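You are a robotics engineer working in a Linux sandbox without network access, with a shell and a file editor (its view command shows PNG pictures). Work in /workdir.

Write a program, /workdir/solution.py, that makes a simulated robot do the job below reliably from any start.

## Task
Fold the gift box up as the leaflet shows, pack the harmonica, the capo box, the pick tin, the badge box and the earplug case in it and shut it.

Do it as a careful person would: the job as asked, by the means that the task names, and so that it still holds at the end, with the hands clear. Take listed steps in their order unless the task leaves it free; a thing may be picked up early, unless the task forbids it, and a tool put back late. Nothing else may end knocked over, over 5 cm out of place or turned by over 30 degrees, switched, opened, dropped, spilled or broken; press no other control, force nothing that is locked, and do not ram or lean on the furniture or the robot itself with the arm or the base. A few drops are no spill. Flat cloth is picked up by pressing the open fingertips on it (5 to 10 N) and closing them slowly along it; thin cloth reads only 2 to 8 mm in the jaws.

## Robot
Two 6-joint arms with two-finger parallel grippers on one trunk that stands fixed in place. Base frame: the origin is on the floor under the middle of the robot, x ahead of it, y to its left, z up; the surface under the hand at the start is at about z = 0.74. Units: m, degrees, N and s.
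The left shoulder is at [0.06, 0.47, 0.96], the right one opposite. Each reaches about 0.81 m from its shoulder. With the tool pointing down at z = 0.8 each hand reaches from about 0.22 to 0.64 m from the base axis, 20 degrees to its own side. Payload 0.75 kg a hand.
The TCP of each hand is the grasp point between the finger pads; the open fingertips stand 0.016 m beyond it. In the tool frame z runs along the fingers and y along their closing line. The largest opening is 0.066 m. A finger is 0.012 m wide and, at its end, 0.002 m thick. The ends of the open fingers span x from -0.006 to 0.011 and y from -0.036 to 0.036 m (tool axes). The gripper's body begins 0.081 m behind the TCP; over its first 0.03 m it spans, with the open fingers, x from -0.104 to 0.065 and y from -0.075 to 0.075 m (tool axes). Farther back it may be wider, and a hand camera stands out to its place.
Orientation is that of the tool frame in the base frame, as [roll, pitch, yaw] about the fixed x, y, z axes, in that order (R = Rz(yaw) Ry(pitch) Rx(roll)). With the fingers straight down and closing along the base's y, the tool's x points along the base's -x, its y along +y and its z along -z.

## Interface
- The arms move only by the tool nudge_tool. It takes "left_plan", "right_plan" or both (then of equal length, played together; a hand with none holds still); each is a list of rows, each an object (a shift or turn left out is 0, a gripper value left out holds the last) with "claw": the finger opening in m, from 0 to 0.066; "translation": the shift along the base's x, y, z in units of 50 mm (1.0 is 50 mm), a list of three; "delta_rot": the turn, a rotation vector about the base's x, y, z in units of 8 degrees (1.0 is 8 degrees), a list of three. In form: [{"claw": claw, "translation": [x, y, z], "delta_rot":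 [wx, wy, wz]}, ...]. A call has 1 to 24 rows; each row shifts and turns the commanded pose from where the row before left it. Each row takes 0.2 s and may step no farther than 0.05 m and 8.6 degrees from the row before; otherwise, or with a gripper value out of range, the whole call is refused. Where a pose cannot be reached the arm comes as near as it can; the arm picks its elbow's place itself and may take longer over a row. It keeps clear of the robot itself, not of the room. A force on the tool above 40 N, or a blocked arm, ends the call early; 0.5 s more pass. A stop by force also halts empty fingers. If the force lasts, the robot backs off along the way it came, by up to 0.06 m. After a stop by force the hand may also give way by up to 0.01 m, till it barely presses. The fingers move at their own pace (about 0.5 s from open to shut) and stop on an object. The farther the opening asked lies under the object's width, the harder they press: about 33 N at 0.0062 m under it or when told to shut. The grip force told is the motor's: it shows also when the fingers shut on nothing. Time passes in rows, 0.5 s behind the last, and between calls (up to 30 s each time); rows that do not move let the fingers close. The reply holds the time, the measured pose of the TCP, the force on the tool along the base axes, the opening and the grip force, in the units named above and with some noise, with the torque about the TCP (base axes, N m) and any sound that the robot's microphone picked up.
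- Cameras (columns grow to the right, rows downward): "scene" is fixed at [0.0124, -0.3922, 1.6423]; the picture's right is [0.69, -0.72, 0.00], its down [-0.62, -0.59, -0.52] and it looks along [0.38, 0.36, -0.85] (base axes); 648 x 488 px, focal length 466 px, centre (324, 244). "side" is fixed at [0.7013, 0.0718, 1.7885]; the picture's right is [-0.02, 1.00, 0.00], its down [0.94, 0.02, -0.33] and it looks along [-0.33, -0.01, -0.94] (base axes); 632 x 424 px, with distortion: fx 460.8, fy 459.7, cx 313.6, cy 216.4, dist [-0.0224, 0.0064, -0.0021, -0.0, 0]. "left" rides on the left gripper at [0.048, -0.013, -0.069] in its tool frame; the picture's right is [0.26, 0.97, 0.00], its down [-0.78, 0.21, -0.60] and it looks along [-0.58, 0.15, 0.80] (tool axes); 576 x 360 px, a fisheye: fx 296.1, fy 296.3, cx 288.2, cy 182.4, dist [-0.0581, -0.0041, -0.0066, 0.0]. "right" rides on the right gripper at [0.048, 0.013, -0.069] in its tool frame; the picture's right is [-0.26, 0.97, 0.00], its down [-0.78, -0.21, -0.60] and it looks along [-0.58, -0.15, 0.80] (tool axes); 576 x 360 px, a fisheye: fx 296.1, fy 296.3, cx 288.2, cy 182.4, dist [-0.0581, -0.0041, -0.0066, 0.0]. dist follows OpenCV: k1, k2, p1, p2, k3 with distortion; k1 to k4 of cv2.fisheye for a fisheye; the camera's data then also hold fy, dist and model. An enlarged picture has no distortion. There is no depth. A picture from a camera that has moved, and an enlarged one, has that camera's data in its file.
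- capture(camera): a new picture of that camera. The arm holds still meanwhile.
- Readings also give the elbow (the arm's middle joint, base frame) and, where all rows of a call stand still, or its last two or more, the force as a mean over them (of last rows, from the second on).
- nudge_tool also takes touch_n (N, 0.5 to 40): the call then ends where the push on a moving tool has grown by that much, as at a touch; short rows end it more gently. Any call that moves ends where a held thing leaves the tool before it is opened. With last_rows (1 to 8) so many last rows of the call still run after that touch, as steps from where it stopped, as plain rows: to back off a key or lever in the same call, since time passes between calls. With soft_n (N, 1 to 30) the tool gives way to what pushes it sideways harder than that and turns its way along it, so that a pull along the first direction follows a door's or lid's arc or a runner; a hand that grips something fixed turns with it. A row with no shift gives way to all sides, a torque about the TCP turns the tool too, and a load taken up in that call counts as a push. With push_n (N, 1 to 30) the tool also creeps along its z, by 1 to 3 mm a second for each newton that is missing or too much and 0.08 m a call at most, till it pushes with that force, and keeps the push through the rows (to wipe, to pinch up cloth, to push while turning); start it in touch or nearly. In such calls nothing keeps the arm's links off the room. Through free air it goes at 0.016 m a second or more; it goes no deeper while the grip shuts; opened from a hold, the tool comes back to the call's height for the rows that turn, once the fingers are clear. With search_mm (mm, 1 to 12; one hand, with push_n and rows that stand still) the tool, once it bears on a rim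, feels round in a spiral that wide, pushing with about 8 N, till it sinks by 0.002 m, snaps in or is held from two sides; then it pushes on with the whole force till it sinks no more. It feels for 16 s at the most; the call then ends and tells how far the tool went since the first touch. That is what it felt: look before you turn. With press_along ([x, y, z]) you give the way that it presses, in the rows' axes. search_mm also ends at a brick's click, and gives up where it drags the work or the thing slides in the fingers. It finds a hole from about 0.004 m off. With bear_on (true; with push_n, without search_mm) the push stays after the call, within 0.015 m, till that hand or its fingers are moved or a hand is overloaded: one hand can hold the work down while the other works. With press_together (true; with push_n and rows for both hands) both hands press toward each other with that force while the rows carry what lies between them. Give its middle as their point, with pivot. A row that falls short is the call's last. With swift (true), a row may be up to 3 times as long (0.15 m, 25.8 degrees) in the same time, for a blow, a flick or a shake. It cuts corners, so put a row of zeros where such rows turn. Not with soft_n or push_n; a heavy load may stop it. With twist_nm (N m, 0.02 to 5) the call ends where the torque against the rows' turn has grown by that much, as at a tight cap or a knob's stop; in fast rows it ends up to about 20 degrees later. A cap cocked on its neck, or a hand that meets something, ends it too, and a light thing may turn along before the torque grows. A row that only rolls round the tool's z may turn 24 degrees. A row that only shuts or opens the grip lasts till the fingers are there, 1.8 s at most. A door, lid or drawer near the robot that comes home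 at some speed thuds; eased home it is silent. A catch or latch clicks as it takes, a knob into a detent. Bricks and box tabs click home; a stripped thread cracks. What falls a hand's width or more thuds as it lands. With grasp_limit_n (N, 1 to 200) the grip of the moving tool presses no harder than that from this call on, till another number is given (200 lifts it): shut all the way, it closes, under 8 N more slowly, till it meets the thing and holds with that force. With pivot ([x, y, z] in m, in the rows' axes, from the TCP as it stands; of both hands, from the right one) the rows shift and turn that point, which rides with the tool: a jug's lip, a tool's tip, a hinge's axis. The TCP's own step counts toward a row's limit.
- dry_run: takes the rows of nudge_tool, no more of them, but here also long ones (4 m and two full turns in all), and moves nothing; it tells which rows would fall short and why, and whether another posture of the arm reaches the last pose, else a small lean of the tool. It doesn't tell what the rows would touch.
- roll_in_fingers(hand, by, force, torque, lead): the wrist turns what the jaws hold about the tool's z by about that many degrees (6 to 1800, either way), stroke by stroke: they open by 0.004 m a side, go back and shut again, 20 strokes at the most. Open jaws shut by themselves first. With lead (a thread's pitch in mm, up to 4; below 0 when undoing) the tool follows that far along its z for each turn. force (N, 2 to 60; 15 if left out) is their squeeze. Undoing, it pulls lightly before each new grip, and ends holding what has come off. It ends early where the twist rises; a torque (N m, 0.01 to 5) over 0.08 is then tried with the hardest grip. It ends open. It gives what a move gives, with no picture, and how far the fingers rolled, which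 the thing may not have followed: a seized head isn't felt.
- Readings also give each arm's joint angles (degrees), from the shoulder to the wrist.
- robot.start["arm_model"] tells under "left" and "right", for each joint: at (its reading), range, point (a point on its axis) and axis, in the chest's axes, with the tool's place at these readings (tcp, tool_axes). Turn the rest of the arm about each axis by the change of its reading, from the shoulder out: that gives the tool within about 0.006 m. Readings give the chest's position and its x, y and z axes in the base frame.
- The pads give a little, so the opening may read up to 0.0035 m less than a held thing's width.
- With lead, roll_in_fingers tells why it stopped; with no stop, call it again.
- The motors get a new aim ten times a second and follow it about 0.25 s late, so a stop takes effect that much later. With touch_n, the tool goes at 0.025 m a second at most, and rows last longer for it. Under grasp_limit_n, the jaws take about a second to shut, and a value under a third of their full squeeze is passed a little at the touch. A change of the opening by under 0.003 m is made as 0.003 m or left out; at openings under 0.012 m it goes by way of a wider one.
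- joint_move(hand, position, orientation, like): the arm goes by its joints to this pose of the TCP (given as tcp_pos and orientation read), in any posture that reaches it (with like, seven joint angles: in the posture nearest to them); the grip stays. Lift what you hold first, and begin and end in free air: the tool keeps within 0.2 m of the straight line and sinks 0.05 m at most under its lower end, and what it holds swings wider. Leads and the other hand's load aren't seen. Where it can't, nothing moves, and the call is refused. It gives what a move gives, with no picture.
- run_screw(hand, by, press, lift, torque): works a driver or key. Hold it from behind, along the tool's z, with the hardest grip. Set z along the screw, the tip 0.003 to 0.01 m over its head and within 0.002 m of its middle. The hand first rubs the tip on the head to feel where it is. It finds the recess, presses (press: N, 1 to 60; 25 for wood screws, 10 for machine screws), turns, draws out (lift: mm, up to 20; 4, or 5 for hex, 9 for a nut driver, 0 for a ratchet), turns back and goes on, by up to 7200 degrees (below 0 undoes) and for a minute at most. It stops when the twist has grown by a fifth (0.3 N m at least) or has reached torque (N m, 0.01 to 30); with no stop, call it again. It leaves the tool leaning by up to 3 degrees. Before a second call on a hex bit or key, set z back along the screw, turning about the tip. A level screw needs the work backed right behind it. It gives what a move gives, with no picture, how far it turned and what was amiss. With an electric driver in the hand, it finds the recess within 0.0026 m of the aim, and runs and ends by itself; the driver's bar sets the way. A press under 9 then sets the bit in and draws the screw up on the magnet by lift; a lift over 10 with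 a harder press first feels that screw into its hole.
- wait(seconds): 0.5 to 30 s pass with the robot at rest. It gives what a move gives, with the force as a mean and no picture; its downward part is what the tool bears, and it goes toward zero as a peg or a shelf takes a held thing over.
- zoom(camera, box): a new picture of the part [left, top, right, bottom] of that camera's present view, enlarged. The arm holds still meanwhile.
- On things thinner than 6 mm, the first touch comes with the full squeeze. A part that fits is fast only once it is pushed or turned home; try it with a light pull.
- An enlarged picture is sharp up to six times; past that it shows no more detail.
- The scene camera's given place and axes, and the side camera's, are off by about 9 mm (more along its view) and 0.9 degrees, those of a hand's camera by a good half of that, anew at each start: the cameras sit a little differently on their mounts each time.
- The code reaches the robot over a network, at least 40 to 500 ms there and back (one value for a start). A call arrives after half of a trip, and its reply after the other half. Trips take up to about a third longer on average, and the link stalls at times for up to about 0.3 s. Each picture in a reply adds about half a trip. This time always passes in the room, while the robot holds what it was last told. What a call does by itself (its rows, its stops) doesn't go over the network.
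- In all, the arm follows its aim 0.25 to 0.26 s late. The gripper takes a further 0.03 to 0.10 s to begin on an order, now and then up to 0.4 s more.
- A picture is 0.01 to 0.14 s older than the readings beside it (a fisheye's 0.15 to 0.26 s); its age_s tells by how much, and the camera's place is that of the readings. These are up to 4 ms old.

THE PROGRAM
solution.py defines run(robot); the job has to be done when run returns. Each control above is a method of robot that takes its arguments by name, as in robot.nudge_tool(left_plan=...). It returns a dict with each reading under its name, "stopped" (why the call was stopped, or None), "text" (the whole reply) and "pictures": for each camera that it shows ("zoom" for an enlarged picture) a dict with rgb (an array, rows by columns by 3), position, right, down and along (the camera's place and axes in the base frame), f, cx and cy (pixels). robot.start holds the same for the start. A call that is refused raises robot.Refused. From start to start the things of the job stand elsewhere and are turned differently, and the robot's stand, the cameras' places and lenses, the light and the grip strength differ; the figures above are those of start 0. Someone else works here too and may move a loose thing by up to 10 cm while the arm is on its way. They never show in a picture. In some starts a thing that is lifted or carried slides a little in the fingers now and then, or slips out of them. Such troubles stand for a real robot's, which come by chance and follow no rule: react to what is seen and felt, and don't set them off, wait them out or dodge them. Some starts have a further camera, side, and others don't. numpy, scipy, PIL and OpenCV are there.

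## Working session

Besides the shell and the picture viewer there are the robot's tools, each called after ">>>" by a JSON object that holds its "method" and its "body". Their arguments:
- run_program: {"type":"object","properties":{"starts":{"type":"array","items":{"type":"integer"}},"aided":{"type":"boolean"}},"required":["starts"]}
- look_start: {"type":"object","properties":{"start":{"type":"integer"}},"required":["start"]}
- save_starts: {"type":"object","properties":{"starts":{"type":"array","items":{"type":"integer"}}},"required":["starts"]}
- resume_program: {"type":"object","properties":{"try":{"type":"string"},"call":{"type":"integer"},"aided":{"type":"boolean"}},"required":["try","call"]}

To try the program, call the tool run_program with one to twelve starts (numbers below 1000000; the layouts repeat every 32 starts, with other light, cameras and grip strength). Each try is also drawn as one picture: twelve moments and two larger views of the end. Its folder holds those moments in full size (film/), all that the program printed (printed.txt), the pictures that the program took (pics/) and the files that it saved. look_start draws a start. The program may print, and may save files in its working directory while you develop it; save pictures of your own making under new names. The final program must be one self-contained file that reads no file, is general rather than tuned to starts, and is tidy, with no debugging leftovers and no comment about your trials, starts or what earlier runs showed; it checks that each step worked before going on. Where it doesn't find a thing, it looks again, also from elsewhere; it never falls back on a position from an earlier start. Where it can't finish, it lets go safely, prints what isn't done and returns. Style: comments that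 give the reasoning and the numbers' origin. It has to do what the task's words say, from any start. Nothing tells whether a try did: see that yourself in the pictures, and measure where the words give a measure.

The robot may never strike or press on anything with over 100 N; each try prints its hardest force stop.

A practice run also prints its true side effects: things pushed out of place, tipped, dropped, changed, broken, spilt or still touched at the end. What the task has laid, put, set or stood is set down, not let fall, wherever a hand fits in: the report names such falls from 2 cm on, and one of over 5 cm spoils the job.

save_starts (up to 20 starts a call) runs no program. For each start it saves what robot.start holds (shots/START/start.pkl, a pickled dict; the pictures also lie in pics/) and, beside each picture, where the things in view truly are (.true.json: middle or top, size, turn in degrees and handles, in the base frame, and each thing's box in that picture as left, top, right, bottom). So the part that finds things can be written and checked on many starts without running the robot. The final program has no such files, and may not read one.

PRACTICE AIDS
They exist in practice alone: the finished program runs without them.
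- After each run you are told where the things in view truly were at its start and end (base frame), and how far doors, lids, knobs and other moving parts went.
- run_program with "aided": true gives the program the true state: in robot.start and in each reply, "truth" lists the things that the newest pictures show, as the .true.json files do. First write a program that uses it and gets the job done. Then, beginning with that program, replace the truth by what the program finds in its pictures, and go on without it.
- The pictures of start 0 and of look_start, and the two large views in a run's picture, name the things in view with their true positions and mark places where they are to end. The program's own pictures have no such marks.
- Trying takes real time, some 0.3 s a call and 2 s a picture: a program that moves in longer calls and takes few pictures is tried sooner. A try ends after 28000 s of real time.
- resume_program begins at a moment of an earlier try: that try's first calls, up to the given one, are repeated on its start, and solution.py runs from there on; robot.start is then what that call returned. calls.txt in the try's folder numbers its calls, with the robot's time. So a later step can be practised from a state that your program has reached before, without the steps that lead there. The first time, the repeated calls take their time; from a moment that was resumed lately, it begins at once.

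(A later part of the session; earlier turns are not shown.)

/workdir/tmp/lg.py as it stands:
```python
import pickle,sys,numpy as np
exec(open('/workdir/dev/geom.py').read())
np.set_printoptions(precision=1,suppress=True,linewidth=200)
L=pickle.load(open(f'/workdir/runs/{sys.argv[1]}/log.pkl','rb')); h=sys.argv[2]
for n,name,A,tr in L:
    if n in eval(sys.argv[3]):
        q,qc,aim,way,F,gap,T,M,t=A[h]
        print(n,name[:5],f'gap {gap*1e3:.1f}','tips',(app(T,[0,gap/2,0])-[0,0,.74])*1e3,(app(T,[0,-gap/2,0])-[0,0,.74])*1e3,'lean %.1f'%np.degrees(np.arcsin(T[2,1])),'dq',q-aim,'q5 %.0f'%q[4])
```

>>> {"method": "run_program", "body": {"starts": [0,1,2,20,30,16,26,3], "aided": true}}

```text
start 0: the program ran to its end; ended at 2113 s after 1014 calls; force stops 1, the hardest at 40 N; side effects: none; picture: runs/070_start0/film.png
truly, at the start (base frame, m): gift box middle [0.485, -0.011, 0.741], turned -7.0 degrees; harmonica middle [0.46, -0.323, 0.75], turned -115.0 degrees; gift box inside top [0.485, -0.009, 0.743], turned -7.0 degrees; capo box middle [0.684, -0.29, 0.75], turned 118.0 degrees; pick tin middle [0.339, -0.344, 0.749], turned 112.0 degrees; badge box middle [0.353, 0.388, 0.749], turned -152.0 degrees; earplug case middle [0.531, 0.378, 0.75], turned -108.0 degrees; gift box left back ear middle [0.375, 0.106, 0.741], turned to 0.0 degrees (shut 90.0, open 0.0); gift box inner wall middle [0.465, -0.173, 0.741], turned to -0.0 degrees (shut 90.0, open 0.0); gift box wall top middle [0.469, -0.143, 0.741], turned to -0.0 degrees (shut 90.0, open 0.0); gift box left side middle [0.363, 0.004, 0.741], turned to 0.0 degrees (shut 90.0, open 0.0); gift box left front ear middle [0.351, -0.098, 0.741], turned to -0.0 degrees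 (shut 90.0, open 0.0); gift box left lid wing middle [0.399, 0.205, 0.741], turned to 0.0 degrees (shut 90.0, open 0.0); gift box front wall middle [0.473, -0.114, 0.741], turned to -0.0 degrees (shut 90.0, open 0.0); gift box back wall middle [0.498, 0.091, 0.741], turned to -0.0 degrees (shut 90.0, open 0.0); gift box lid middle [0.51, 0.189, 0.741], turned to 0.0 degrees (shut 90.0, open 0.0)
truly, at the end (base frame, m): gift box middle [0.372, -0.014, 0.741], turned 0.0 degrees; harmonica middle [0.337, -0.057, 0.753], turned 0.0 degrees; gift box inside top [0.372, -0.012, 0.743], turned 0.0 degrees; capo box middle [0.416, 0.027, 0.753], turned 175.0 degrees; pick tin middle [0.421, -0.026, 0.752], turned -1.0 degrees; badge box middle [0.335, 0.028, 0.752], turned 0.0 degrees; earplug case middle [0.347, -0.017, 0.753], turned -171.0 degrees; gift box wall top middle [0.371, -0.087, 0.795], turned to 87.5 degrees (shut 90.0, open 0.0); gift box left front ear middle [0.304, -0.087, 0.768], turned to 89.6 degrees (shut 90.0, open 0.0); gift box front wall middle [0.371, -0.091, 0.768], turned to 89.5 degrees (shut 90.0, open 0.0); gift box inner wall middle [0.371, -0.083, 0.769], turned to 91.8 degrees (shut 90.0, open 0.0); gift box lid flap middle [0.371, -0.079, 0.773], turned to 87.4 degrees (shut 90.0, open 0.0); gift box left back ear middle [0.304, 0.06, 0.768], turned to 89.4 degrees (shut 90.0, open 0.0); gift box back wall middle [0.372, 0.064, 0.768], turned to 87.6 degrees (shut 90.0, open 0.0); gift box right front ear middle [0.439, -0.087, 0.768], turned to 89.6 degrees (shut 90.0, open 0.0); gift box right back ear middle [0.439, 0.059, 0.768], turned to 89.5 degrees (shut 90.0, open 0.0)
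truly, parts that move: gift box left back ear turns from 90 (shut) to 0 (open) degrees: 0 at the start, -61.3 to 141.2 on the way, 89.4 at the end; gift box inner wall turns from 90 (shut) to 0 (open) degrees: -0 at the start, -1.4 to 125.2 on the way, 91.8 at the end; gift box wall top turns from 90 (shut) to 0 (open) degrees: -0 at the start, -0.1 to 90.3 on the way, 87.5 at the end; gift box left side turns from 90 (shut) to 0 (open) degrees: 0 at the start, 0 to 157 on the way, 89.3 at the end; gift box left front ear turns from 90 (shut) to 0 (open) degrees: -0 at the start, -61 to 144.4 on the way, 89.6 at the end; gift box left lid wing turns from 90 (shut) to 0 (open) degrees: 0 at the start, 0 to 156.5 on the way, 88.9 at the end; gift box front wall turns from 90 (shut) to 0 (open) degrees: -0 at the start, -1.7 to 90.5 on the way, 89.5 at the end; gift box back wall turns from 90 (shut) to 0 (open) degrees: -0 at the start, -2.3 to 90.8 on the way, 87.6 at the end
[0@0] [1@60] [2@101] near side drop 2.0 got 2.0; far side drop 2.5 got 2.5; raise the far side: not done yet
far side drop 2.7 got 2.7; inner drop 2.5 got 2.4; raise the inner: not done yet
inner drop 2.7 got 2.9; raise the inner: not done yet
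[3@397] [4@422] 462 !! ['left hand out of reach, approached as far as the arm can: row 7 (row 7: the arm would meet the other arm; short by 0.004 m and 3.0 degrees)']
lock the front wall: a pose is out of reach
469 !! ['stopped in row 4 (right hand): the force on the tool passed ']
lock the front wall: not done yet
483 !! ['stopped in row 4 (right hand): the held thing left the tool;']
499 !! ['heard: click, click']
[5@506] [6@539] near wing drop 1.9 got 1.8; raise the near wing: not done yet
near wing drop 2.3 got 2.3; far wing drop 2.3 got 2.2; raise the far wing: not done yet
flap drop 2.5 got 2.5; raise the flap: not done yet
[7@786] [8@832] 843 fit 0.00 moved [0. 0.] off [6.2 1.1] 0.8 
[9@852] [10@890] [11@915] [12@941] [13@964] DONE 1014

start 1: the program ran to its end; ended at 2178 s after 994 calls; force stops 0; side effects: none; picture: runs/070_start1/film.png
truly, at the start (base frame, m): gift box middle [0.45, -0.063, 0.741], turned 24.0 degrees; harmonica middle [0.62, -0.464, 0.75], turned 49.0 degrees; gift box inside top [0.449, -0.061, 0.743], turned 24.0 degrees; capo box middle [0.476, -0.323, 0.75], turned -115.0 degrees; pick tin middle [0.358, -0.316, 0.749], turned -62.0 degrees; badge box middle [0.475, 0.312, 0.749], turned 176.0 degrees; earplug case middle [0.435, 0.468, 0.75], turned 111.0 degrees; gift box left front ear middle [0.379, -0.206, 0.741], turned to -0.0 degrees (shut 90.0, open 0.0); gift box left side middle [0.337, -0.113, 0.741], turned to 0.0 degrees (shut 90.0, open 0.0); gift box front wall middle [0.491, -0.157, 0.741], turned to -0.0 degrees (shut 90.0, open 0.0); gift box wall top middle [0.504, -0.185, 0.741], turned to -0.0 degrees (shut 90.0, open 0.0); gift box inner wall middle [0.515, -0.212, 0.741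], turned to -0.0 degrees (shut 90.0, open 0.0); gift box left back ear middle [0.296, -0.019, 0.741], turned to 0.0 degrees (shut 90.0, open 0.0); gift box left lid wing middle [0.264, 0.079, 0.741], turned to 0.0 degrees (shut 90.0, open 0.0); gift box lid middle [0.368, 0.121, 0.741], turned to -0.0 degrees (shut 90.0, open 0.0); gift box back wall middle [0.408, 0.032, 0.741], turned to -0.0 degrees (shut 90.0, open 0.0)
truly, at the end (base frame, m): gift box middle [0.374, -0.016, 0.741], turned 1.0 degrees; harmonica middle [0.341, -0.059, 0.753], turned 2.0 degrees; gift box inside top [0.374, -0.014, 0.743], turned 1.0 degrees; capo box middle [0.411, 0.021, 0.753], turned -176.0 degrees; pick tin middle [0.423, -0.028, 0.752], turned -180.0 degrees; badge box middle [0.334, 0.026, 0.762], turned 179.0 degrees; earplug case middle [0.349, -0.02, 0.753], turned -34.0 degrees; gift box wall top middle [0.375, -0.089, 0.795], turned to 88.4 degrees (shut 90.0, open 0.0); gift box left front ear middle [0.307, -0.09, 0.768], turned to 89.6 degrees (shut 90.0, open 0.0); gift box front wall middle [0.375, -0.093, 0.768], turned to 89.5 degrees (shut 90.0, open 0.0); gift box inner wall middle [0.375, -0.086, 0.769], turned to 90.9 degrees (shut 90.0, open 0.0); gift box lid flap middle [0.375, -0.081, 0.772], turned to 87.4 degrees (shut 90.0, open 0.0); gift box left back ear middle [0.305, 0.057, 0.768], turned to 89.5 degrees (shut 90.0, open 0.0); gift box right front ear middle [0.442, -0.088, 0.768], turned to 89.6 degrees (shut 90.0, open 0.0); gift box back wall middle [0.373, 0.062, 0.768], turned to 87.6 degrees (shut 90.0, open 0.0); gift box left side middle [0.277, -0.017, 0.768], turned to 89.4 degrees (shut 90.0, open 0.0)
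truly, parts that move: gift box left front ear turns from 90 (shut) to 0 (open) degrees: -0 at the start, -68.4 to 143.7 on the way, 89.6 at the end; gift box left side turns from 90 (shut) to 0 (open) degrees: 0 at the start, 0 to 159.3 on the way, 89.4 at the end; gift box front wall turns from 90 (shut) to 0 (open) degrees: -0 at the start, -0.1 to 90.5 on the way, 89.5 at the end; gift box wall top turns from 90 (shut) to 0 (open) degrees: -0 at the start, -0.6 to 91.5 on the way, 88.4 at the end; gift box inner wall turns from 90 (shut) to 0 (open) degrees: -0 at the start, -0 to 128.7 on the way, 90.9 at the end; gift box left back ear turns from 90 (shut) to 0 (open) degrees: 0 at the start, -68.7 to 142.2 on the way, 89.5 at the end; gift box left lid wing turns from 90 (shut) to 0 (open) degrees: 0 at the start, 0 to 159.3 on the way, 90.4 at the end; gift box lid turns from 90 (shut) to 0 (open) degrees: -0 at the start, -0.7 to 92.4 on the way, 92.4 at the end
[0@0] [1@56] move the capo box: the capo box is not between the fingers
[2@136] slide the box: not done yet
near side drop 2.1 got 2.2; raise the near side: not done yet
near side drop 2.6 got 2.5; far side drop 2.4 got 2.4; raise the far side: not done yet
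inner drop 2.4 got 2.5; slide the box: not done yet
[3@414] [4@439] 488 !! ['heard: click, click']
[5@494] [6@527] near wing drop 2.1 got 2.1; far wing drop 2.6 got 2.5; raise the far wing: not done yet
far wing drop 3.1 got 3.1; flap drop 2.5 got 2.6; raise the flap: not done yet
flap drop 3.3 got 3.1; [7@782] [8@828] [9@852] [10@876] [11@902] [12@925] [13@945] DONE 994

start 2: the program ran to its end; ended at 2058 s after 1010 calls; force stops 2, the hardest at 40 N; side effects: none; picture: runs/070_start2/film.png
truly, at the start (base frame, m): gift box middle [0.372, -0.03, 0.741], turned 25.0 degrees; harmonica middle [0.627, -0.292, 0.75], turned -75.0 degrees; gift box inside top [0.371, -0.029, 0.743], turned 25.0 degrees; capo box middle [0.336, -0.299, 0.75], turned -93.0 degrees; pick tin middle [0.318, -0.403, 0.749], turned 120.0 degrees; badge box middle [0.342, 0.422, 0.749], turned 123.0 degrees; earplug case middle [0.528, 0.417, 0.75], turned -37.0 degrees; gift box lid middle [0.286, 0.152, 0.741], turned to -0.0 degrees (shut 90.0, open 0.0); gift box back wall middle [0.328, 0.063, 0.741], turned to -0.0 degrees (shut 90.0, open 0.0); gift box right lid wing middle [0.386, 0.203, 0.741], turned to 0.0 degrees (shut 90.0, open 0.0); gift box right back ear middle [0.439, 0.115, 0.741], turned to 0.0 degrees (shut 90.0, open 0.0); gift box lid flap middle [0.246, 0.236, 0.741], turned to 0.0 degrees (shut 90.0, open 0.0); gift box left lid wing middle [0.183, 0.107, 0.741], turned to 0.0 degrees (shut 90.0, open 0.0); gift box left back ear middle [0.217, 0.01, 0.741], turned to 0.0 degrees (shut 90.0, open 0.0); gift box right side middle [0.483, 0.023, 0.741], turned to 0.0 degrees (shut 90.0, open 0.0); gift box left front ear middle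 [0.305, -0.175, 0.741], turned to -0.0 degrees (shut 90.0, open 0.0)
truly, at the end (base frame, m): gift box middle [0.371, -0.015, 0.741], turned -1.0 degrees; harmonica middle [0.337, -0.056, 0.753], turned -179.0 degrees; gift box inside top [0.371, -0.013, 0.743], turned -1.0 degrees; capo box middle [0.414, 0.027, 0.753], turned -178.0 degrees; pick tin middle [0.424, -0.027, 0.752], turned -2.0 degrees; badge box middle [0.33, 0.026, 0.752], turned 1.0 degrees; earplug case middle [0.345, -0.017, 0.753], turned -112.0 degrees; gift box wall top middle [0.37, -0.089, 0.795], turned to 89.7 degrees (shut 90.0, open 0.0); gift box left front ear middle [0.302, -0.088, 0.768], turned to 89.6 degrees (shut 90.0, open 0.0); gift box front wall middle [0.37, -0.092, 0.768], turned to 89.5 degrees (shut 90.0, open 0.0); gift box inner wall middle [0.37, -0.085, 0.768], turned to 89.5 degrees (shut 90.0, open 0.0); gift box lid flap middle [0.37, -0.08, 0.772], turned to 87.3 degrees (shut 90.0, open 0.0); gift box left back ear middle [0.304, 0.059, 0.768], turned to 89.4 degrees (shut 90.0, open 0.0); gift box right front ear middle [0.437, -0.089, 0.768], turned to 89.6 degrees (shut 90.0, open 0.0); gift box back wall middle [0.371, 0.063, 0.768], turned to 87.6 degrees (shut 90.0, open 0.0); gift box left side middle [0.274, -0.014, 0.768], turned to 89.3 degrees (shut 90.0, open 0.0)
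truly, parts that move: gift box lid turns from 90 (shut) to 0 (open) degrees: -0 at the start, -1 to 92.4 on the way, 92.4 at the end; gift box back wall turns from 90 (shut) to 0 (open) degrees: -0 at the start, -2.2 to 90.5 on the way, 87.6 at the end; gift box right lid wing turns from 90 (shut) to 0 (open) degrees: 0 at the start, 0 to 161.2 on the way, 95.7 at the end; gift box right back ear turns from 90 (shut) to 0 (open) degrees: 0 at the start, -72.1 to 153.9 on the way, 91.5 at the end; gift box lid flap turns from 90 (shut) to 0 (open) degrees: 0 at the start, 0 to 129.8 on the way, 87.3 at the end; gift box left lid wing turns from 90 (shut) to 0 (open) degrees: 0 at the start, 0 to 158.8 on the way, 89.2 at the end; gift box left back ear turns from 90 (shut) to 0 (open) degrees: 0 at the start, -62.2 to 140.1 on the way, 89.4 at the end; gift box right side turns from 90 (shut) to 0 (open) degrees: 0 at the start, 0 to 160.4 on the way, 89.6 at the end
[0@0] [1@60] [2@100] slide the box: not done yet
slide the box: not done yet
near side drop 1.7 got 1.9; raise the near side: not done yet
near side drop 2.4 got 2.4; 191 !! ['stopped in row 2 (right hand): the force on the tool passed ']
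raise the near side: stopped in row 2 (right hand): the force on the tool passed its limit at 40 N (the readings are from after the stop); the commanded pose is now the measured one
raise the near side: not done yet
far side drop 2.8 got 2.9; inner drop 2.8 got 2.7; 311 !! ['stopped in row 2 (right hand): the held thing left the tool;']
raise the inner: stopped in row 2 (right hand): the held thing left the tool; the commanded pose is now the measured one
raise the inner: not done yet
335 !! ['stopped in row 2 (right hand): the held thing left the tool;']
raise the inner: stopped in row 2 (right hand): the held thing left the tool; the commanded pose is now the measured one
[3@416] [4@441] 479 !! ['stopped in row 2 (right hand): the force on the tool passed ']
lock the front wall: stopped in row 2 (right hand): the force on the tool passed its limit at 40 N (the readings are from after the stop); the commanded pose is now the measured one
lock the front wall: not done yet
502 !! ['stopped in row 2 (right hand): the held thing left the tool;']
504 !! ['stopped in row 4 (right hand): the held thing left the tool;']
519 !! ['heard: click, click']
[5@525] [6@558] near wing drop 2.0 got 1.9; raise the near wing: not done yet
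near wing drop 2.7 got 2.9; far wing drop 2.6 got 2.7; flap drop 2.7 got 2.7; [7@767] slide the box: not done yet
[8@830] 840 !! ["right hand out of reach, approached as far as the arm can: row 3 (row 3: the arm can't take that pose from this posture; short by 0.003 m and 0.0 degrees)"]
move the harmonica: a pose is out of reach
862 fit 0.00 moved [0. 0.] off [ 3.  -1.1] 0.8 
[9@871] 883 fit 0.00 moved [0. 0.] off [ 3.1 -0.4] 0.9 
[10@892] [11@916] [12@941] [13@961] DONE 1010

start 20: the program ran to its end; ended at 1945 s after 929 calls; force stops 0; side effects: none; picture: runs/070_start20/film.png
truly, at the start (base frame, m): gift box middle [0.398, -0.081, 0.741], turned 169.0 degrees; harmonica middle [0.535, -0.384, 0.75], turned -123.0 degrees; gift box inside top [0.397, -0.083, 0.743], turned 169.0 degrees; capo box middle [0.502, -0.543, 0.75], turned -59.0 degrees; pick tin middle [0.335, -0.491, 0.749], turned 43.0 degrees; badge box middle [0.404, 0.256, 0.749], turned -165.0 degrees; earplug case middle [0.442, 0.389, 0.75], turned -57.0 degrees; gift box right front ear middle [0.297, 0.044, 0.741], turned to -0.0 degrees (shut 90.0, open 0.0); gift box front wall middle [0.418, 0.02, 0.741], turned to -0.0 degrees (shut 90.0, open 0.0); gift box wall top middle [0.424, 0.049, 0.741], turned to -0.0 degrees (shut 90.0, open 0.0); gift box inner wall middle [0.43, 0.078, 0.741], turned to -0.0 degrees (shut 90.0, open 0.0); gift box right side middle [0.277, -0.057, 0.741], turned to 0.0 degrees (shut 90.0, open 0.0); gift box lid flap middle [0.339, -0.37, 0.741], turned to 0.0 degrees (shut 90.0, open 0.0); gift box left front ear middle [0.539, -0.005, 0.741], turned to -0.0 degrees (shut 90.0, open 0.0); gift box right back ear middle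 [0.257, -0.157, 0.741], turned to 0.0 degrees (shut 90.0, open 0.0); gift box lid middle [0.358, -0.278, 0.741], turned to 0.0 degrees (shut 90.0, open 0.0)
truly, at the end (base frame, m): gift box middle [0.381, 0.014, 0.741], turned -179.0 degrees; harmonica middle [0.352, 0.053, 0.753], turned -180.0 degrees; capo box middle [0.425, -0.027, 0.753], turned -179.0 degrees; pick tin middle [0.434, 0.028, 0.752], turned 1.0 degrees; badge box middle [0.348, -0.026, 0.762], turned 179.0 degrees; earplug case middle [0.354, 0.014, 0.753], turned 44.0 degrees; gift box wall top middle [0.38, 0.088, 0.795], turned to 86.8 degrees (shut 90.0, open 0.0); gift box right front ear middle [0.312, 0.086, 0.768], turned to 89.6 degrees (shut 90.0, open 0.0); gift box front wall middle [0.38, 0.091, 0.768], turned to 89.5 degrees (shut 90.0, open 0.0); gift box inner wall middle [0.38, 0.084, 0.769], turned to 92.5 degrees (shut 90.0, open 0.0); gift box lid flap middle [0.38, 0.079, 0.772], turned to 87.4 degrees (shut 90.0, open 0.0); gift box right back ear middle [0.315, -0.06, 0.768], turned to 89.5 degrees (shut 90.0, open 0.0); gift box back wall middle [0.382, -0.063, 0.768], turned to 87.6 degrees (shut 90.0, open 0.0); gift box left front ear middle [0.447, 0.089, 0.768], turned to 89.6 degrees (shut 90.0, open 0.0); gift box left back ear middle [0.45, -0.058, 0.768], turned to 89.5 degrees (shut 90.0, open 0.0); gift box right side middle [0.284, 0.012, 0.768], turned to 89.3 degrees (shut 90.0, open 0.0)
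truly, parts that move: gift box right front ear turns from 90 (shut) to 0 (open) degrees: -0 at the start, -60.8 to 143.2 on the way, 89.6 at the end; gift box front wall turns from 90 (shut) to 0 (open) degrees: -0 at the start, -0.6 to 90.6 on the way, 89.5 at the end; gift box wall top turns from 90 (shut) to 0 (open) degrees: -0 at the start, -0.1 to 89.9 on the way, 86.8 at the end; gift box inner wall turns from 90 (shut) to 0 (open) degrees: -0 at the start, -0 to 125.4 on the way, 92.5 at the end; gift box right side turns from 90 (shut) to 0 (open) degrees: 0 at the start, 0 to 156.9 on the way, 89.3 at the end; gift box lid flap turns from 90 (shut) to 0 (open) degrees: 0 at the start, 0 to 126.4 on the way, 87.4 at the end; gift box left front ear turns from 90 (shut) to 0 (open) degrees: -0 at the start, -72 to 143.7 on the way, 89.6 at the end; gift box right back ear turns from 90 (shut) to 0 (open) degrees: 0 at the start, -61.1 to 144.3 on the way, 89.5 at the end
[0@0] [1@56] [2@98] slide the box: not done yet
near side drop 2.1 got 2.0; far side drop 2.8 got 3.1; inner drop 2.2 got 2.3; raise the inner: not done yet
270 !! ['stopped in row 2 (left hand): the held thing left the tool; ']
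raise the inner: stopped in row 2 (left hand): the held thing left the tool; the commanded pose is now the measured one
[3@347] [4@372] 422 !! ['heard: click, click']
[5@429] [6@462] near wing drop 2.1 got 2.1; far wing drop 2.8 got 2.8; flap drop 2.5 got 2.4; raise the flap: not done yet
flap drop 3.1 got 3.1; slide the box: not done yet
[7@708] [8@754] [9@777] [10@804] [11@831] [12@855] [13@879] DONE 929

start 30: the program ran to its end; ended at 749 s after 349 calls; force stops 2, the hardest at 40 N; side effects: gift box back is still touched; picture: runs/070_start30/film.png
truly, at the start (base frame, m): gift box middle [0.458, 0.116, 0.741], turned 177.0 degrees; harmonica middle [0.637, -0.349, 0.75], turned 158.0 degrees; gift box inside top [0.458, 0.114, 0.743], turned 177.0 degrees; capo box middle [0.428, -0.397, 0.75], turned -171.0 degrees; pick tin middle [0.506, -0.28, 0.749], turned -166.0 degrees; badge box middle [0.36, 0.41, 0.749], turned 125.0 degrees; earplug case middle [0.622, 0.3, 0.75], turned -144.0 degrees; gift box right side middle [0.335, 0.122, 0.741], turned to 0.0 degrees (shut 90.0, open 0.0); gift box lid flap middle [0.443, -0.178, 0.741], turned to 0.0 degrees (shut 90.0, open 0.0); gift box right front ear middle [0.34, 0.224, 0.741], turned to -0.0 degrees (shut 90.0, open 0.0); gift box right lid wing middle [0.336, -0.083, 0.741], turned to 0.0 degrees (shut 90.0, open 0.0); gift box lid middle [0.448, -0.085, 0.741], turned to 0.0 degrees (shut 90.0, open 0.0); gift box right back ear middle [0.33, 0.02, 0.741], turned to 0.0 degrees (shut 90.0, open 0.0); gift box front wall middle [0.463, 0.219, 0.741], turned to -0.0 degrees (shut 90.0, open 0.0); gift box wall top middle [0.464, 0.249, 0.741], turned to -0.0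 degrees (shut 90.0, open 0.0); gift box back wall middle [0.453, 0.013, 0.741], turned to -0.0 degrees (shut 90.0, open 0.0)
truly, at the end (base frame, m): gift box middle [0.395, 0.054, 0.741], turned 178.0 degrees; harmonica middle [0.637, -0.349, 0.75], turned 158.0 degrees; gift box inside top [0.395, 0.052, 0.743], turned 178.0 degrees; capo box middle [0.428, -0.397, 0.75], turned -171.0 degrees; pick tin middle [0.542, -0.357, 0.749], turned 179.0 degrees; badge box middle [0.396, 0.489, 0.749], turned 123.0 degrees; earplug case middle [0.622, 0.3, 0.75], turned -144.0 degrees; gift box back wall middle [0.392, -0.05, 0.741], turned to -0.0 degrees (shut 90.0, open 0.0); gift box lid middle [0.388, -0.147, 0.741], turned to 0.0 degrees (shut 90.0, open 0.0); gift box left back ear middle [0.502, -0.053, 0.764], turned to 0.0 degrees (shut 90.0, open 0.0); gift box right back ear middle [0.269, -0.044, 0.742], turned to 0.0 degrees (shut 90.0, open 0.0); gift box inner wall middle [0.401, 0.212, 0.757], turned to 23.4 degrees (shut 90.0, open 0.0); gift box wall top middle [0.4, 0.187, 0.742], turned to 8.9 degrees (shut 90.0, open 0.0); gift box front wall middle [0.399, 0.157, 0.742], turned to 0.0 degrees (shut 90.0, open 0.0); gift box left lid wing middle [0.5, -0.155, 0.742], turned to 0.0 degrees (shut 90.0, open 0.0); gift box left side middle [0.505, 0.05, 0.764], turned to 59.2 degrees (shut 90.0, open 0.0)
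truly, parts that move: gift box right side turns from 90 (shut) to 0 (open) degrees: 0 at the start, 0 to 0.4 on the way, 0 at the end; gift box lid flap turns from 90 (shut) to 0 (open) degrees: 0 at the start, 0 to 0 on the way, 0 at the end; gift box right front ear turns from 90 (shut) to 0 (open) degrees: -0 at the start, -0 to -0 on the way, 0 at the end; gift box right lid wing turns from 90 (shut) to 0 (open) degrees: 0 at the start, 0 to 0.1 on the way, 0.1 at the end; gift box lid turns from 90 (shut) to 0 (open) degrees: 0 at the start, 0 to 0.1 on the way, 0 at the end; gift box right back ear turns from 90 (shut) to 0 (open) degrees: 0 at the start, 0 to 0 on the way, 0 at the end; gift box front wall turns from 90 (shut) to 0 (open) degrees: -0 at the start, -2.5 to 0.2 on the way, 0 at the end; gift box wall top turns from 90 (shut) to 0 (open) degrees: -0 at the start, -0.1 to 28.2 on the way, 8.9 at the end
[0@0] [1@60] move the badge box: the badge box is not between the fingers
[2@103] near side drop 2.0 got 1.7; far side drop 2.5 got 2.7; 185 !! ['stopped in row 1 (left hand): the force on the tool passed i']
inner drop 2.7 got 2.8; raise the inner: not done yet
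raise the inner: not done yet
275 !! ['stopped in row 2 (left hand): the held thing left the tool; ']
raise the inner: stopped in row 2 (left hand): the held thing left the tool; the commanded pose is now the measured one
307 !! ['stopped in row 1 (left hand): the force on the tool passed i']
stand the near side up: stopped in row 1 (left hand): the force on the tool passed its limit at 40 N (the readings are from after the stop); the commanded pose is now the measured one
stand the near side up: not done yet
stand the near side up: not done yet
stand the near side up: not done yet
TROUBLE raise the sides 349 could not stand the near side up

start 16: the program ran to its end; ended at 1897 s after 911 calls; force stops 2, the hardest at 40 N; side effects: none; picture: runs/070_start16/film.png
truly, at the start (base frame, m): gift box middle [0.462, -0.079, 0.741], turned 25.0 degrees; harmonica middle [0.668, -0.356, 0.75], turned 85.0 degrees; gift box inside top [0.462, -0.077, 0.743], turned 25.0 degrees; capo box middle [0.523, -0.396, 0.75], turned -106.0 degrees; pick tin middle [0.383, -0.327, 0.749], turned -124.0 degrees; badge box middle [0.368, 0.432, 0.749], turned 126.0 degrees; earplug case middle [0.353, 0.301, 0.75], turned -6.0 degrees; gift box left front ear middle [0.394, -0.223, 0.741], turned to -0.0 degrees (shut 90.0, open 0.0); gift box inner wall middle [0.531, -0.226, 0.741], turned to -0.0 degrees (shut 90.0, open 0.0); gift box wall top middle [0.518, -0.199, 0.741], turned to -0.0 degrees (shut 90.0, open 0.0); gift box front wall middle [0.506, -0.172, 0.741], turned to -0.0 degrees (shut 90.0, open 0.0); gift box left side middle [0.351, -0.13, 0.741], turned to 0.0 degrees (shut 90.0, open 0.0); gift box left lid wing middle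 [0.275, 0.06, 0.741], turned to 0.0 degrees (shut 90.0, open 0.0); gift box lid middle [0.378, 0.104, 0.741], turned to 0.0 degrees (shut 90.0, open 0.0); gift box left back ear middle [0.308, -0.037, 0.741], turned to 0.0 degrees (shut 90.0, open 0.0); gift box lid flap middle [0.339, 0.189, 0.741], turned to 0.0 degrees (shut 90.0, open 0.0)
truly, at the end (base frame, m): gift box middle [0.37, -0.011, 0.741], turned 1.0 degrees; harmonica middle [0.339, -0.054, 0.753], turned -177.0 degrees; gift box inside top [0.37, -0.01, 0.743], turned 1.0 degrees; capo box middle [0.411, 0.032, 0.753], turned -179.0 degrees; pick tin middle [0.419, -0.025, 0.752], turned 0.0 degrees; badge box middle [0.326, 0.028, 0.752], turned -179.0 degrees; earplug case middle [0.347, -0.015, 0.753], turned 146.0 degrees; gift box wall top middle [0.371, -0.085, 0.795], turned to 86.6 degrees (shut 90.0, open 0.0); gift box left front ear middle [0.304, -0.086, 0.768], turned to 89.6 degrees (shut 90.0, open 0.0); gift box front wall middle [0.371, -0.088, 0.768], turned to 89.5 degrees (shut 90.0, open 0.0); gift box inner wall middle [0.371, -0.081, 0.769], turned to 92.6 degrees (shut 90.0, open 0.0); gift box lid flap middle [0.371, -0.077, 0.772], turned to 87.3 degrees (shut 90.0, open 0.0); gift box left back ear middle [0.301, 0.061, 0.768], turned to 89.5 degrees (shut 90.0, open 0.0); gift box back wall middle [0.369, 0.066, 0.768], turned to 87.6 degrees (shut 90.0, open 0.0); gift box right front ear middle [0.439, -0.084, 0.768], turned to 89.6 degrees (shut 90.0, open 0.0); gift box right back ear middle [0.436, 0.063, 0.768], turned to 89.5 degrees (shut 90.0, open 0.0)
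truly, parts that move: gift box left front ear turns from 90 (shut) to 0 (open) degrees: -0 at the start, -69.8 to 142.9 on the way, 89.6 at the end; gift box inner wall turns from 90 (shut) to 0 (open) degrees: -0 at the start, -0 to 127.3 on the way, 92.6 at the end; gift box wall top turns from 90 (shut) to 0 (open) degrees: -0 at the start, -0.7 to 88.8 on the way, 86.6 at the end; gift box front wall turns from 90 (shut) to 0 (open) degrees: -0 at the start, -0.1 to 90.6 on the way, 89.5 at the end; gift box left side turns from 90 (shut) to 0 (open) degrees: 0 at the start, 0 to 159.7 on the way, 89.3 at the end; gift box left lid wing turns from 90 (shut) to 0 (open) degrees: 0 at the start, 0 to 158.7 on the way, 89.8 at the end; gift box lid turns from 90 (shut) to 0 (open) degrees: 0 at the start, -0.6 to 92.4 on the way, 92.4 at the end; gift box left back ear turns from 90 (shut) to 0 (open) degrees: 0 at the start, -70.1 to 145.1 on the way, 89.5 at the end
[0@0] [1@52] 63 !! ['stopped in row 6 (right hand): the held thing left the tool;']
move the pick tin: stopped in row 6 (right hand): the held thing left the tool; the commanded pose is now the measured one
[2@110] near side drop 2.2 got 2.0; far side drop 2.8 got 2.9; 201 !! ['stopped in row 11 (right hand): the force on the tool passed']
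raise the far side: stopped in row 11 (right hand): the force on the tool passed its limit at 40 N (the readings are from after the stop); the commanded pose is now the measured one
raise the far side: not done yet
inner drop 2.6 got 2.4; [3@347] [4@372] 423 !! ['heard: click, click']
426 !! ['stopped in row 3 (left hand): the force on the tool passed i']
lock the front wall: stopped in row 3 (left hand): the force on the tool passed its limit at 40 N (the readings are from after the stop); the commanded pose is now the measured one
[5@433] fold the near back ear in: not done yet
[6@476] near wing drop 2.4 got 2.5; far wing drop 2.7 got 2.6; flap drop 2.9 got 2.9; [7@691] [8@737] 760 fit 0.00 moved [0. 0.] off [ 7.1 -3.6] 0.4 
[9@769] [10@790] [11@815] [12@840] [13@861] DONE 911

start 26: the program ran to its end; ended at 2333 s after 972 calls; force stops 5, the hardest at 48 N; side effects: none; picture: runs/070_start26/film.png
truly, at the start (base frame, m): gift box middle [0.417, -0.044, 0.741], turned 19.0 degrees; harmonica middle [0.599, -0.434, 0.75], turned -175.0 degrees; gift box inside top [0.417, -0.043, 0.743], turned 19.0 degrees; capo box middle [0.711, -0.323, 0.75], turned 78.0 degrees; pick tin middle [0.58, -0.311, 0.749], turned -17.0 degrees; badge box middle [0.513, 0.322, 0.749], turned -178.0 degrees; earplug case middle [0.439, 0.408, 0.75], turned -167.0 degrees; gift box lid middle [0.351, 0.146, 0.741], turned to -0.0 degrees (shut 90.0, open 0.0); gift box back wall middle [0.384, 0.053, 0.741], turned to -0.0 degrees (shut 90.0, open 0.0); gift box left lid wing middle [0.244, 0.112, 0.741], turned to 0.0 degrees (shut 90.0, open 0.0); gift box lid flap middle [0.321, 0.234, 0.741], turned to 0.0 degrees (shut 90.0, open 0.0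); gift box left back ear middle [0.268, 0.012, 0.741], turned to 0.0 degrees (shut 90.0, open 0.0); gift box right lid wing middle [0.456, 0.186, 0.741], turned to 0.0 degrees (shut 90.0, open 0.0); gift box right back ear middle [0.5, 0.093, 0.741], turned to 0.0 degrees (shut 90.0, open 0.0); gift box left side middle [0.301, -0.085, 0.741], turned to 0.0 degrees (shut 90.0, open 0.0); gift box left front ear middle [0.335, -0.182, 0.741], turned to -0.0 degrees (shut 90.0, open 0.0)
truly, at the end (base frame, m): gift box middle [0.374, -0.012, 0.741], turned 0.0 degrees; harmonica middle [0.345, -0.054, 0.753], turned -179.0 degrees; gift box inside top [0.374, -0.01, 0.743], turned 0.0 degrees; capo box middle [0.413, 0.029, 0.753], turned 8.0 degrees; pick tin middle [0.425, -0.028, 0.752], turned 1.0 degrees; badge box middle [0.332, 0.026, 0.752], turned -179.0 degrees; earplug case middle [0.349, -0.013, 0.753], turned 115.0 degrees; gift box wall top middle [0.374, -0.085, 0.795], turned to 87.0 degrees (shut 90.0, open 0.0); gift box left front ear middle [0.306, -0.085, 0.768], turned to 89.6 degrees (shut 90.0, open 0.0); gift box front wall middle [0.374, -0.089, 0.768], turned to 89.5 degrees (shut 90.0, open 0.0); gift box inner wall middle [0.374, -0.082, 0.769], turned to 92.2 degrees (shut 90.0, open 0.0); gift box lid flap middle [0.374, -0.077, 0.772], turned to 87.4 degrees (shut 90.0, open 0.0); gift box left back ear middle [0.307, 0.062, 0.768], turned to 89.5 degrees (shut 90.0, open 0.0); gift box back wall middle [0.374, 0.066, 0.768], turned to 87.7 degrees (shut 90.0, open 0.0); gift box right front ear middle [0.441, -0.085, 0.768], turned to 89.6 degrees (shut 90.0, open 0.0); gift box right back ear middle [0.442, 0.061, 0.768], turned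 to 89.5 degrees (shut 90.0, open 0.0)
truly, parts that move: gift box lid turns from 90 (shut) to 0 (open) degrees: -0 at the start, -1.1 to 92.4 on the way, 92.3 at the end; gift box back wall turns from 90 (shut) to 0 (open) degrees: -0 at the start, -2.2 to 90.6 on the way, 87.7 at the end; gift box left lid wing turns from 90 (shut) to 0 (open) degrees: 0 at the start, 0 to 160.7 on the way, 89.1 at the end; gift box lid flap turns from 90 (shut) to 0 (open) degrees: 0 at the start, 0 to 130.3 on the way, 87.4 at the end; gift box left back ear turns from 90 (shut) to 0 (open) degrees: 0 at the start, -66.3 to 140.3 on the way, 89.5 at the end; gift box right lid wing turns from 90 (shut) to 0 (open) degrees: 0 at the start, 0 to 166.1 on the way, 98.9 at the end; gift box right back ear turns from 90 (shut) to 0 (open) degrees: 0 at the start, -72.5 to 151.6 on the way, 89.5 at the end; gift box left side turns from 90 (shut) to 0 (open) degrees: 0 at the start, 0 to 158.6 on the way, 89.3 at the end
[0@0] [1@52] [2@74] slide the box: not done yet
near side drop 2.2 got 2.2; far side drop 2.5 got 2.5; 181 !! ['stopped in row 12 (right hand): the force on the tool passed']
raise the far side: stopped in row 12 (right hand): the force on the tool passed its limit at 40 N (the readings are from after the stop); the commanded pose is now the measured one
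raise the far side: not done yet
224 !! ['stopped in row 4 (right hand): the force on the tool passed ']
raise the inner: stopped in row 4 (right hand): the force on the tool passed its limit at 48 N (the readings are from after the stop); the commanded pose is now the measured one
raise the inner: not done yet
239 !! ['stopped in row 4 (right hand): the force on the tool passed ']
raise the inner: stopped in row 4 (right hand): the force on the tool passed its limit at 48 N (the readings are from after the stop); the commanded pose is now the measured one
raise the inner: not done yet
inner drop 2.8 got 3.0; 272 !! ['stopped in row 2 (right hand): the held thing left the tool;']
raise the inner: stopped in row 2 (right hand): the held thing left the tool; the commanded pose is now the measured one
273 !! ['stopped in row 1 (right hand): the held thing left the tool;']
raise the inner: not done yet
[3@383] [4@408] 448 !! ['left hand out of reach, approached as far as the arm can: row 8 (row 8: the arm would meet the other arm; short by 0.003 m and 3.0 degrees)']
lock the front wall: a pose is out of reach
lock the front wall: not done yet
456 !! ['stopped in row 5 (left hand): the force on the tool passed i']
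lock the front wall: stopped in row 5 (left hand): the force on the tool passed its limit at 40 N (the readings are from after the stop) (hand on the other arm); the commanded pose is now the measured one
461 !! ['stopped in row 4 (right hand): the force on the tool passed ']
lock the front wall: not done yet
476 !! ['stopped in row 4 (right hand): the held thing left the tool;']
491 !! ['heard: click, click']
[5@497] [6@530] near wing drop 2.1 got 2.0; far wing drop 2.5 got 2.3; flap drop 2.4 got 2.6; [7@732] slide the box: not done yet
[8@795] 809 fit 0.00 moved [0. 0.] off [1.9 0.9] 0.6 
[9@819] [10@852] [11@876] [12@899] [13@922] DONE 972

start 3: the program ran to its end; ended at 1700 s after 825 calls; force stops 0; side effects: none; picture: runs/070_start3/film.png
truly, at the start (base frame, m): gift box middle [0.484, -0.029, 0.741], turned 18.0 degrees; harmonica middle [0.495, -0.302, 0.75], turned -55.0 degrees; gift box inside top [0.483, -0.028, 0.743], turned 18.0 degrees; capo box middle [0.398, -0.418, 0.75], turned 22.0 degrees; pick tin middle [0.613, -0.351, 0.749], turned 100.0 degrees; badge box middle [0.614, 0.228, 0.749], turned 72.0 degrees; earplug case middle [0.506, 0.372, 0.75], turned 63.0 degrees; gift box left front ear middle [0.399, -0.165, 0.741], turned to -0.0 degrees (shut 90.0, open 0.0); gift box left side middle [0.367, -0.068, 0.741], turned to 0.0 degrees (shut 90.0, open 0.0); gift box wall top middle [0.525, -0.156, 0.741], turned to -0.0 degrees (shut 90.0, open 0.0); gift box front wall middle [0.516, -0.127, 0.741], turned to -0.0 degrees (shut 90.0, open 0.0); gift box inner wall middle [0.534, -0.184, 0.741], turned to -0.0 degrees (shut 90.0, open 0.0); gift box left lid wing middle [0.314, 0.13, 0.741], turned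 to 0.0 degrees (shut 90.0, open 0.0); gift box left back ear middle [0.335, 0.03, 0.741], turned to 0.0 degrees (shut 90.0, open 0.0); gift box lid middle [0.421, 0.162, 0.741], turned to 0.0 degrees (shut 90.0, open 0.0); gift box back wall middle [0.452, 0.069, 0.741], turned to -0.0 degrees (shut 90.0, open 0.0)
truly, at the end (base frame, m): gift box middle [0.372, -0.019, 0.741], turned 0.0 degrees; harmonica middle [0.345, -0.057, 0.753], turned -179.0 degrees; gift box inside top [0.372, -0.017, 0.743], turned 0.0 degrees; capo box middle [0.415, 0.025, 0.753], turned -179.0 degrees; pick tin middle [0.425, -0.034, 0.752], turned 2.0 degrees; badge box middle [0.643, 0.243, 0.749], turned 78.0 degrees; earplug case middle [0.506, 0.372, 0.75], turned 63.0 degrees; gift box right lid wing middle [0.463, 0.14, 0.841], turned to 95.4 degrees (shut 90.0, open 0.0); gift box lid flap middle [0.373, 0.195, 0.891], turned to 75.3 degrees (shut 90.0, open 0.0); gift box lid middle [0.373, 0.151, 0.824], turned to -0.2 degrees (shut 90.0, open 0.0); gift box right back ear middle [0.44, 0.054, 0.768], turned to 90.1 degrees (shut 90.0, open 0.0); gift box back wall middle [0.373, 0.078, 0.759], turned to 41.5 degrees (shut 90.0, open 0.0); gift box right side middle [0.469, -0.019, 0.768], turned to 89.7 degrees (shut 90.0, open 0.0); gift box left lid wing middle [0.281, 0.141, 0.841], turned to 89.9 degrees (shut 90.0, open 0.0); gift box left back ear middle [0.305, 0.057, 0.768], turned to 85.7 degrees (shut 90.0, open 0.0); gift box wall top middle [0.372, -0.092, 0.795], turned to 90.5 degrees (shut 90.0, open 0.0)
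truly, parts that move: gift box left front ear turns from 90 (shut) to 0 (open) degrees: -0 at the start, -67 to 143.5 on the way, 89.6 at the end; gift box left side turns from 90 (shut) to 0 (open) degrees: 0 at the start, 0 to 158.9 on the way, 89.2 at the end; gift box wall top turns from 90 (shut) to 0 (open) degrees: -0 at the start, -1.8 to 93.9 on the way, 90.5 at the end; gift box front wall turns from 90 (shut) to 0 (open) degrees: -0 at the start, -0.1 to 90.6 on the way, 89.5 at the end; gift box inner wall turns from 90 (shut) to 0 (open) degrees: -0 at the start, -0 to 125 on the way, 88.7 at the end; gift box left lid wing turns from 90 (shut) to 0 (open) degrees: 0 at the start, 0 to 157.8 on the way, 89.9 at the end; gift box left back ear turns from 90 (shut) to 0 (open) degrees: 0 at the start, -67.3 to 141.1 on the way, 85.7 at the end; gift box lid turns from 90 (shut) to 0 (open) degrees: 0 at the start, -0.9 to 7.2 on the way, -0.2 at the end
[0@0] [1@52] 101 !! ["left hand out of reach, approached as far as the arm can: row 5 (row 5: the arm can't take that pose from this posture; short by 0.009 m and 0.0 degrees)"]
move the badge box: a pose is out of reach
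[2@116] near side drop 2.2 got 2.3; far side drop 2.9 got 2.7; inner drop 2.4 got 2.4; [3@339] [4@364] 413 !! ['heard: click, click']
[5@419] [6@452] near wing drop 2.2 got 1.9; 491 !! ['stopped in row 2 (left hand): the held thing left the tool; ']
raise the near wing: stopped in row 2 (left hand): the held thing left the tool; the commanded pose is now the measured one
raise the near wing: not done yet
far wing drop 2.8 got 2.7; flap drop 2.5 got 2.7; [7@661] [8@707] 722 fit 0.00 moved [0. 0.] off [5.3 0.9] 0.5 
[9@732] [10@759] [11@784] move the badge box: the left hand cannot reach [0.6 0.3 0.8]
TROUBLE pack the badge box 825 the left hand cannot reach [0.6 0.3 0.8]
```

```bash
cd /workdir && cat lg.py && ls runs/070_start1 runs/070_start1/film && python3 lg.py 070:1 900 945
```

```text
"""lg.py RUN [a b] : with no range, the fits and odd replies; with a range, every call"""
import sys,glob,pickle,numpy as np
np.set_printoptions(precision=0,suppress=True,linewidth=200)
d=glob.glob("/workdir/runs/%03d_start%s"%(int(sys.argv[1].split(":")[0]),(sys.argv[1].split(":")+["*"])[1]))[0]; L=pickle.load(open(d+'/log.pkl','rb')); print(d,L[0]['n'],L[-1]['n'])
args=[a for a in sys.argv[2:] if a.isdigit()]; fits='f' in sys.argv[2:] or not args
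a,b=map(int,args) if args else (0,9999); said={}; hands=[]; last=None; pos={}
I=lambda v:' '.join(f'{x:.0f}' for x in v)
for r in L:
    hands=r.get('hands') or hands; T={t['name']:t for t in r['truth'] or []}; st=[s.split(':')[0] for s in r['stack']]
    if not a<=r['n']<=b: continue
    st=[s for s in st if s not in('line','action','view','capture','look','bent','locate','<genexpr>','<setcomp>')]
    if fits:
        if 'fit' in r or r['text']: print(r['n'],'/'.join(st[:2][::-1]),r.get('fit','').replace('. ',' ').replace('  ',' '),*r['text'])
        continue
    ch={k:v for k,v in r.get('angles',{}).items() if abs(v-said.get(k,0))>1.9}; said.update(ch); mv=''
    for k,t in T.items():
        if 'centre' in t and 'now' not in t and 'yaw' in t:
            p=np.r_[np.array(t['centre'])*1e3,t['yaw'],t.get('tilt',0)]
            if k not in pos or abs(p-pos[k]).max()>2.5:
                if k in pos or k=='gift box': mv+=f' <{k[:4]} {I(p)}>'
                pos[k]=p
    print(r['n'],'/'.join(st[:2][::-1]),*[f"{h[0]}[{I(r['arms'][h]['at'])}] e[{I(r['arms'][h]['err'])}] g{r['arms'][h]['gap']:.0f}" for h in hands if 'arms' in r and r['name']=='nudge_tool'],' '.join(f'{k}:{v:.0f}' for k,v in ch.items())+mv,r.get('fit',''),*r['text'])
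runs/070_start1:
calls.txt
film
film.png
log.pkl
pics
printed.txt
solution.py
states.pkl

runs/070_start1/film:
00_0s.png
01_51s.png
02_119s.png
03_186s.png
04_297s.png
05_470s.png
06_726s.png
07_903s.png
08_1132s.png
09_1399s.png
10_1829s.png
11_2178s.png
/workdir/runs/070_start1 1 994
900 view_of/go r[31 -40 94] e[2 1 3] g66 near front ear:90 near side:89 front:90 top:88 inner:91 back:42 far back ear:91 far side:89 far front ear:90 <gift 373 -14 741 1 0> 
901 view_of/wait  
902 seek/view_of  fit 0.73 moved [ 1.  -0.8] off [ 2.3 -3.2] -0.1  | pick tin 0.58 [428.  -29.5] off [ 5.  -4.5] 7
903 view_of/park r[-113 -378 240] e[-2 3 -1] g66 near wing:90 flap:75 far wing:98 
904 view_of/go l[57 388 90] e[2 2 -0] g66 near back ear:86 
905 view_of/wait  
906 seek/view_of   | badge box 0.90 [459. 361.] off [ 5. -2.] 0
907 go/claw l[58 388 91] e[3 2 0] g56  
908 carry/go l[90 377 32] e[1 0 -0] g56  
909 bring/carry l[89 378 6] e[-1 1 -1] g56  
910 carry/settle l[90 377 6] e[1 0 -1] g56  
911 carry/settle l[87 379 6] e[-2 2 -1] g56  
912 carry/claw l[87 378 7] e[-2 1 -1] g33  
913 carry/go l[-40 42 69] e[3 2 -3] g33  <badg 334 26 811 -179 13> 
914 carry/wait  
915 bring/carry  fit 0.86 moved [1.8 2.9] off [ 4.1 -0.2] 0.1 
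916 bring/carry l[-40 41 33] e[3 1 6] g33  <badg 336 28 774 -179 12> 
917 carry/settle l[-39 41 28] e[4 1 2] g33  <badg 336 29 770 -180 15> 
918 carry/settle l[-41 42 27] e[2 1 0] g33  <badg 335 28 769 179 17> 
919 bring/carry l[-42 37 22] e[1 -3 7] g33  <pick 424 -27 752 -180 0> <badg 334 24 765 178 20> 
920 carry/claw l[-43 37 17] e[-0 -3 2] g42  <harm 341 -59 753 2 0> <capo 411 21 753 -176 0> <badg 334 26 762 179 17> 
921 bring/carry l[-45 41 68] e[-2 0 -4] g42  
922 go/claw l[-46 40 69] e[-3 -1 -3] g66  
923 view_of/go l[-60 73 88] e[2 0 -3] g66  
924 view_of/wait  
925 seek/view_of  fit 0.98 moved [-0.3 -4.4] off [ 2.8 -2.6] -0.6  | badge box 0.60 [349.5  15. ] off [ 15.5 -11. ] -9
926 view_of/go l[32 485 90] e[1 -0 -1] g66  
927 view_of/wait  
928 seek/view_of   | earplug case 0.94 [440.5 466.5] off [ 5.5 -1.5] 79
929 carry/go l[67 484 32] e[-0 -0 -0] g66  
930 bring/carry l[68 485 7] e[0 -0 -1] g66  
931 carry/claw l[67 484 5] e[-1 -1 -3] g41  
932 carry/go l[-12 68 138] e[15 69 86] g41  <earp 361 51 882 -12 1> 
933 carry/go l[-25 -1 56] e[2 -0 4] g41  <earp 349 -19 800 -34 0> 
934 carry/wait  
935 bring/carry  fit 0.84 moved [ 2.5 -0.3] off [ 5.3 -2.9] -0.4 
936 bring/carry l[-24 -3 27] e[3 -2 4] g41  <earp 352 -21 772 -34 1> 
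937 carry/settle l[-25 -2 23] e[2 -1 -0] g41  <earp 352 -20 767 -34 0> 
938 carry/settle l[-28 1 21] e[-1 2 -2] g41  <earp 349 -17 766 -34 1> 
939 bring/carry l[-27 -2 12] e[0 -1 1] g41  <earp 349 -20 757 -34 0> 
940 carry/claw l[-28 -1 10] e[-1 -0 -1] g50  <earp 349 -19 753 -34 0> 
941 bring/carry l[-26 -3 58] e[1 -2 1] g50  
942 view_of/park l[-107 418 238] e[-2 -2 -2] g50  
943 view_of/go r[-46 -29 93] e[1 2 2] g66  
944 view_of/wait  
945 seek/view_of  fit 0.91 moved [0.5 0.3] off [ 5.8 -2.6] -0.1  | earplug case 0.68 [353.8 -19.7] off [ 4.8 -0.7] 44
```

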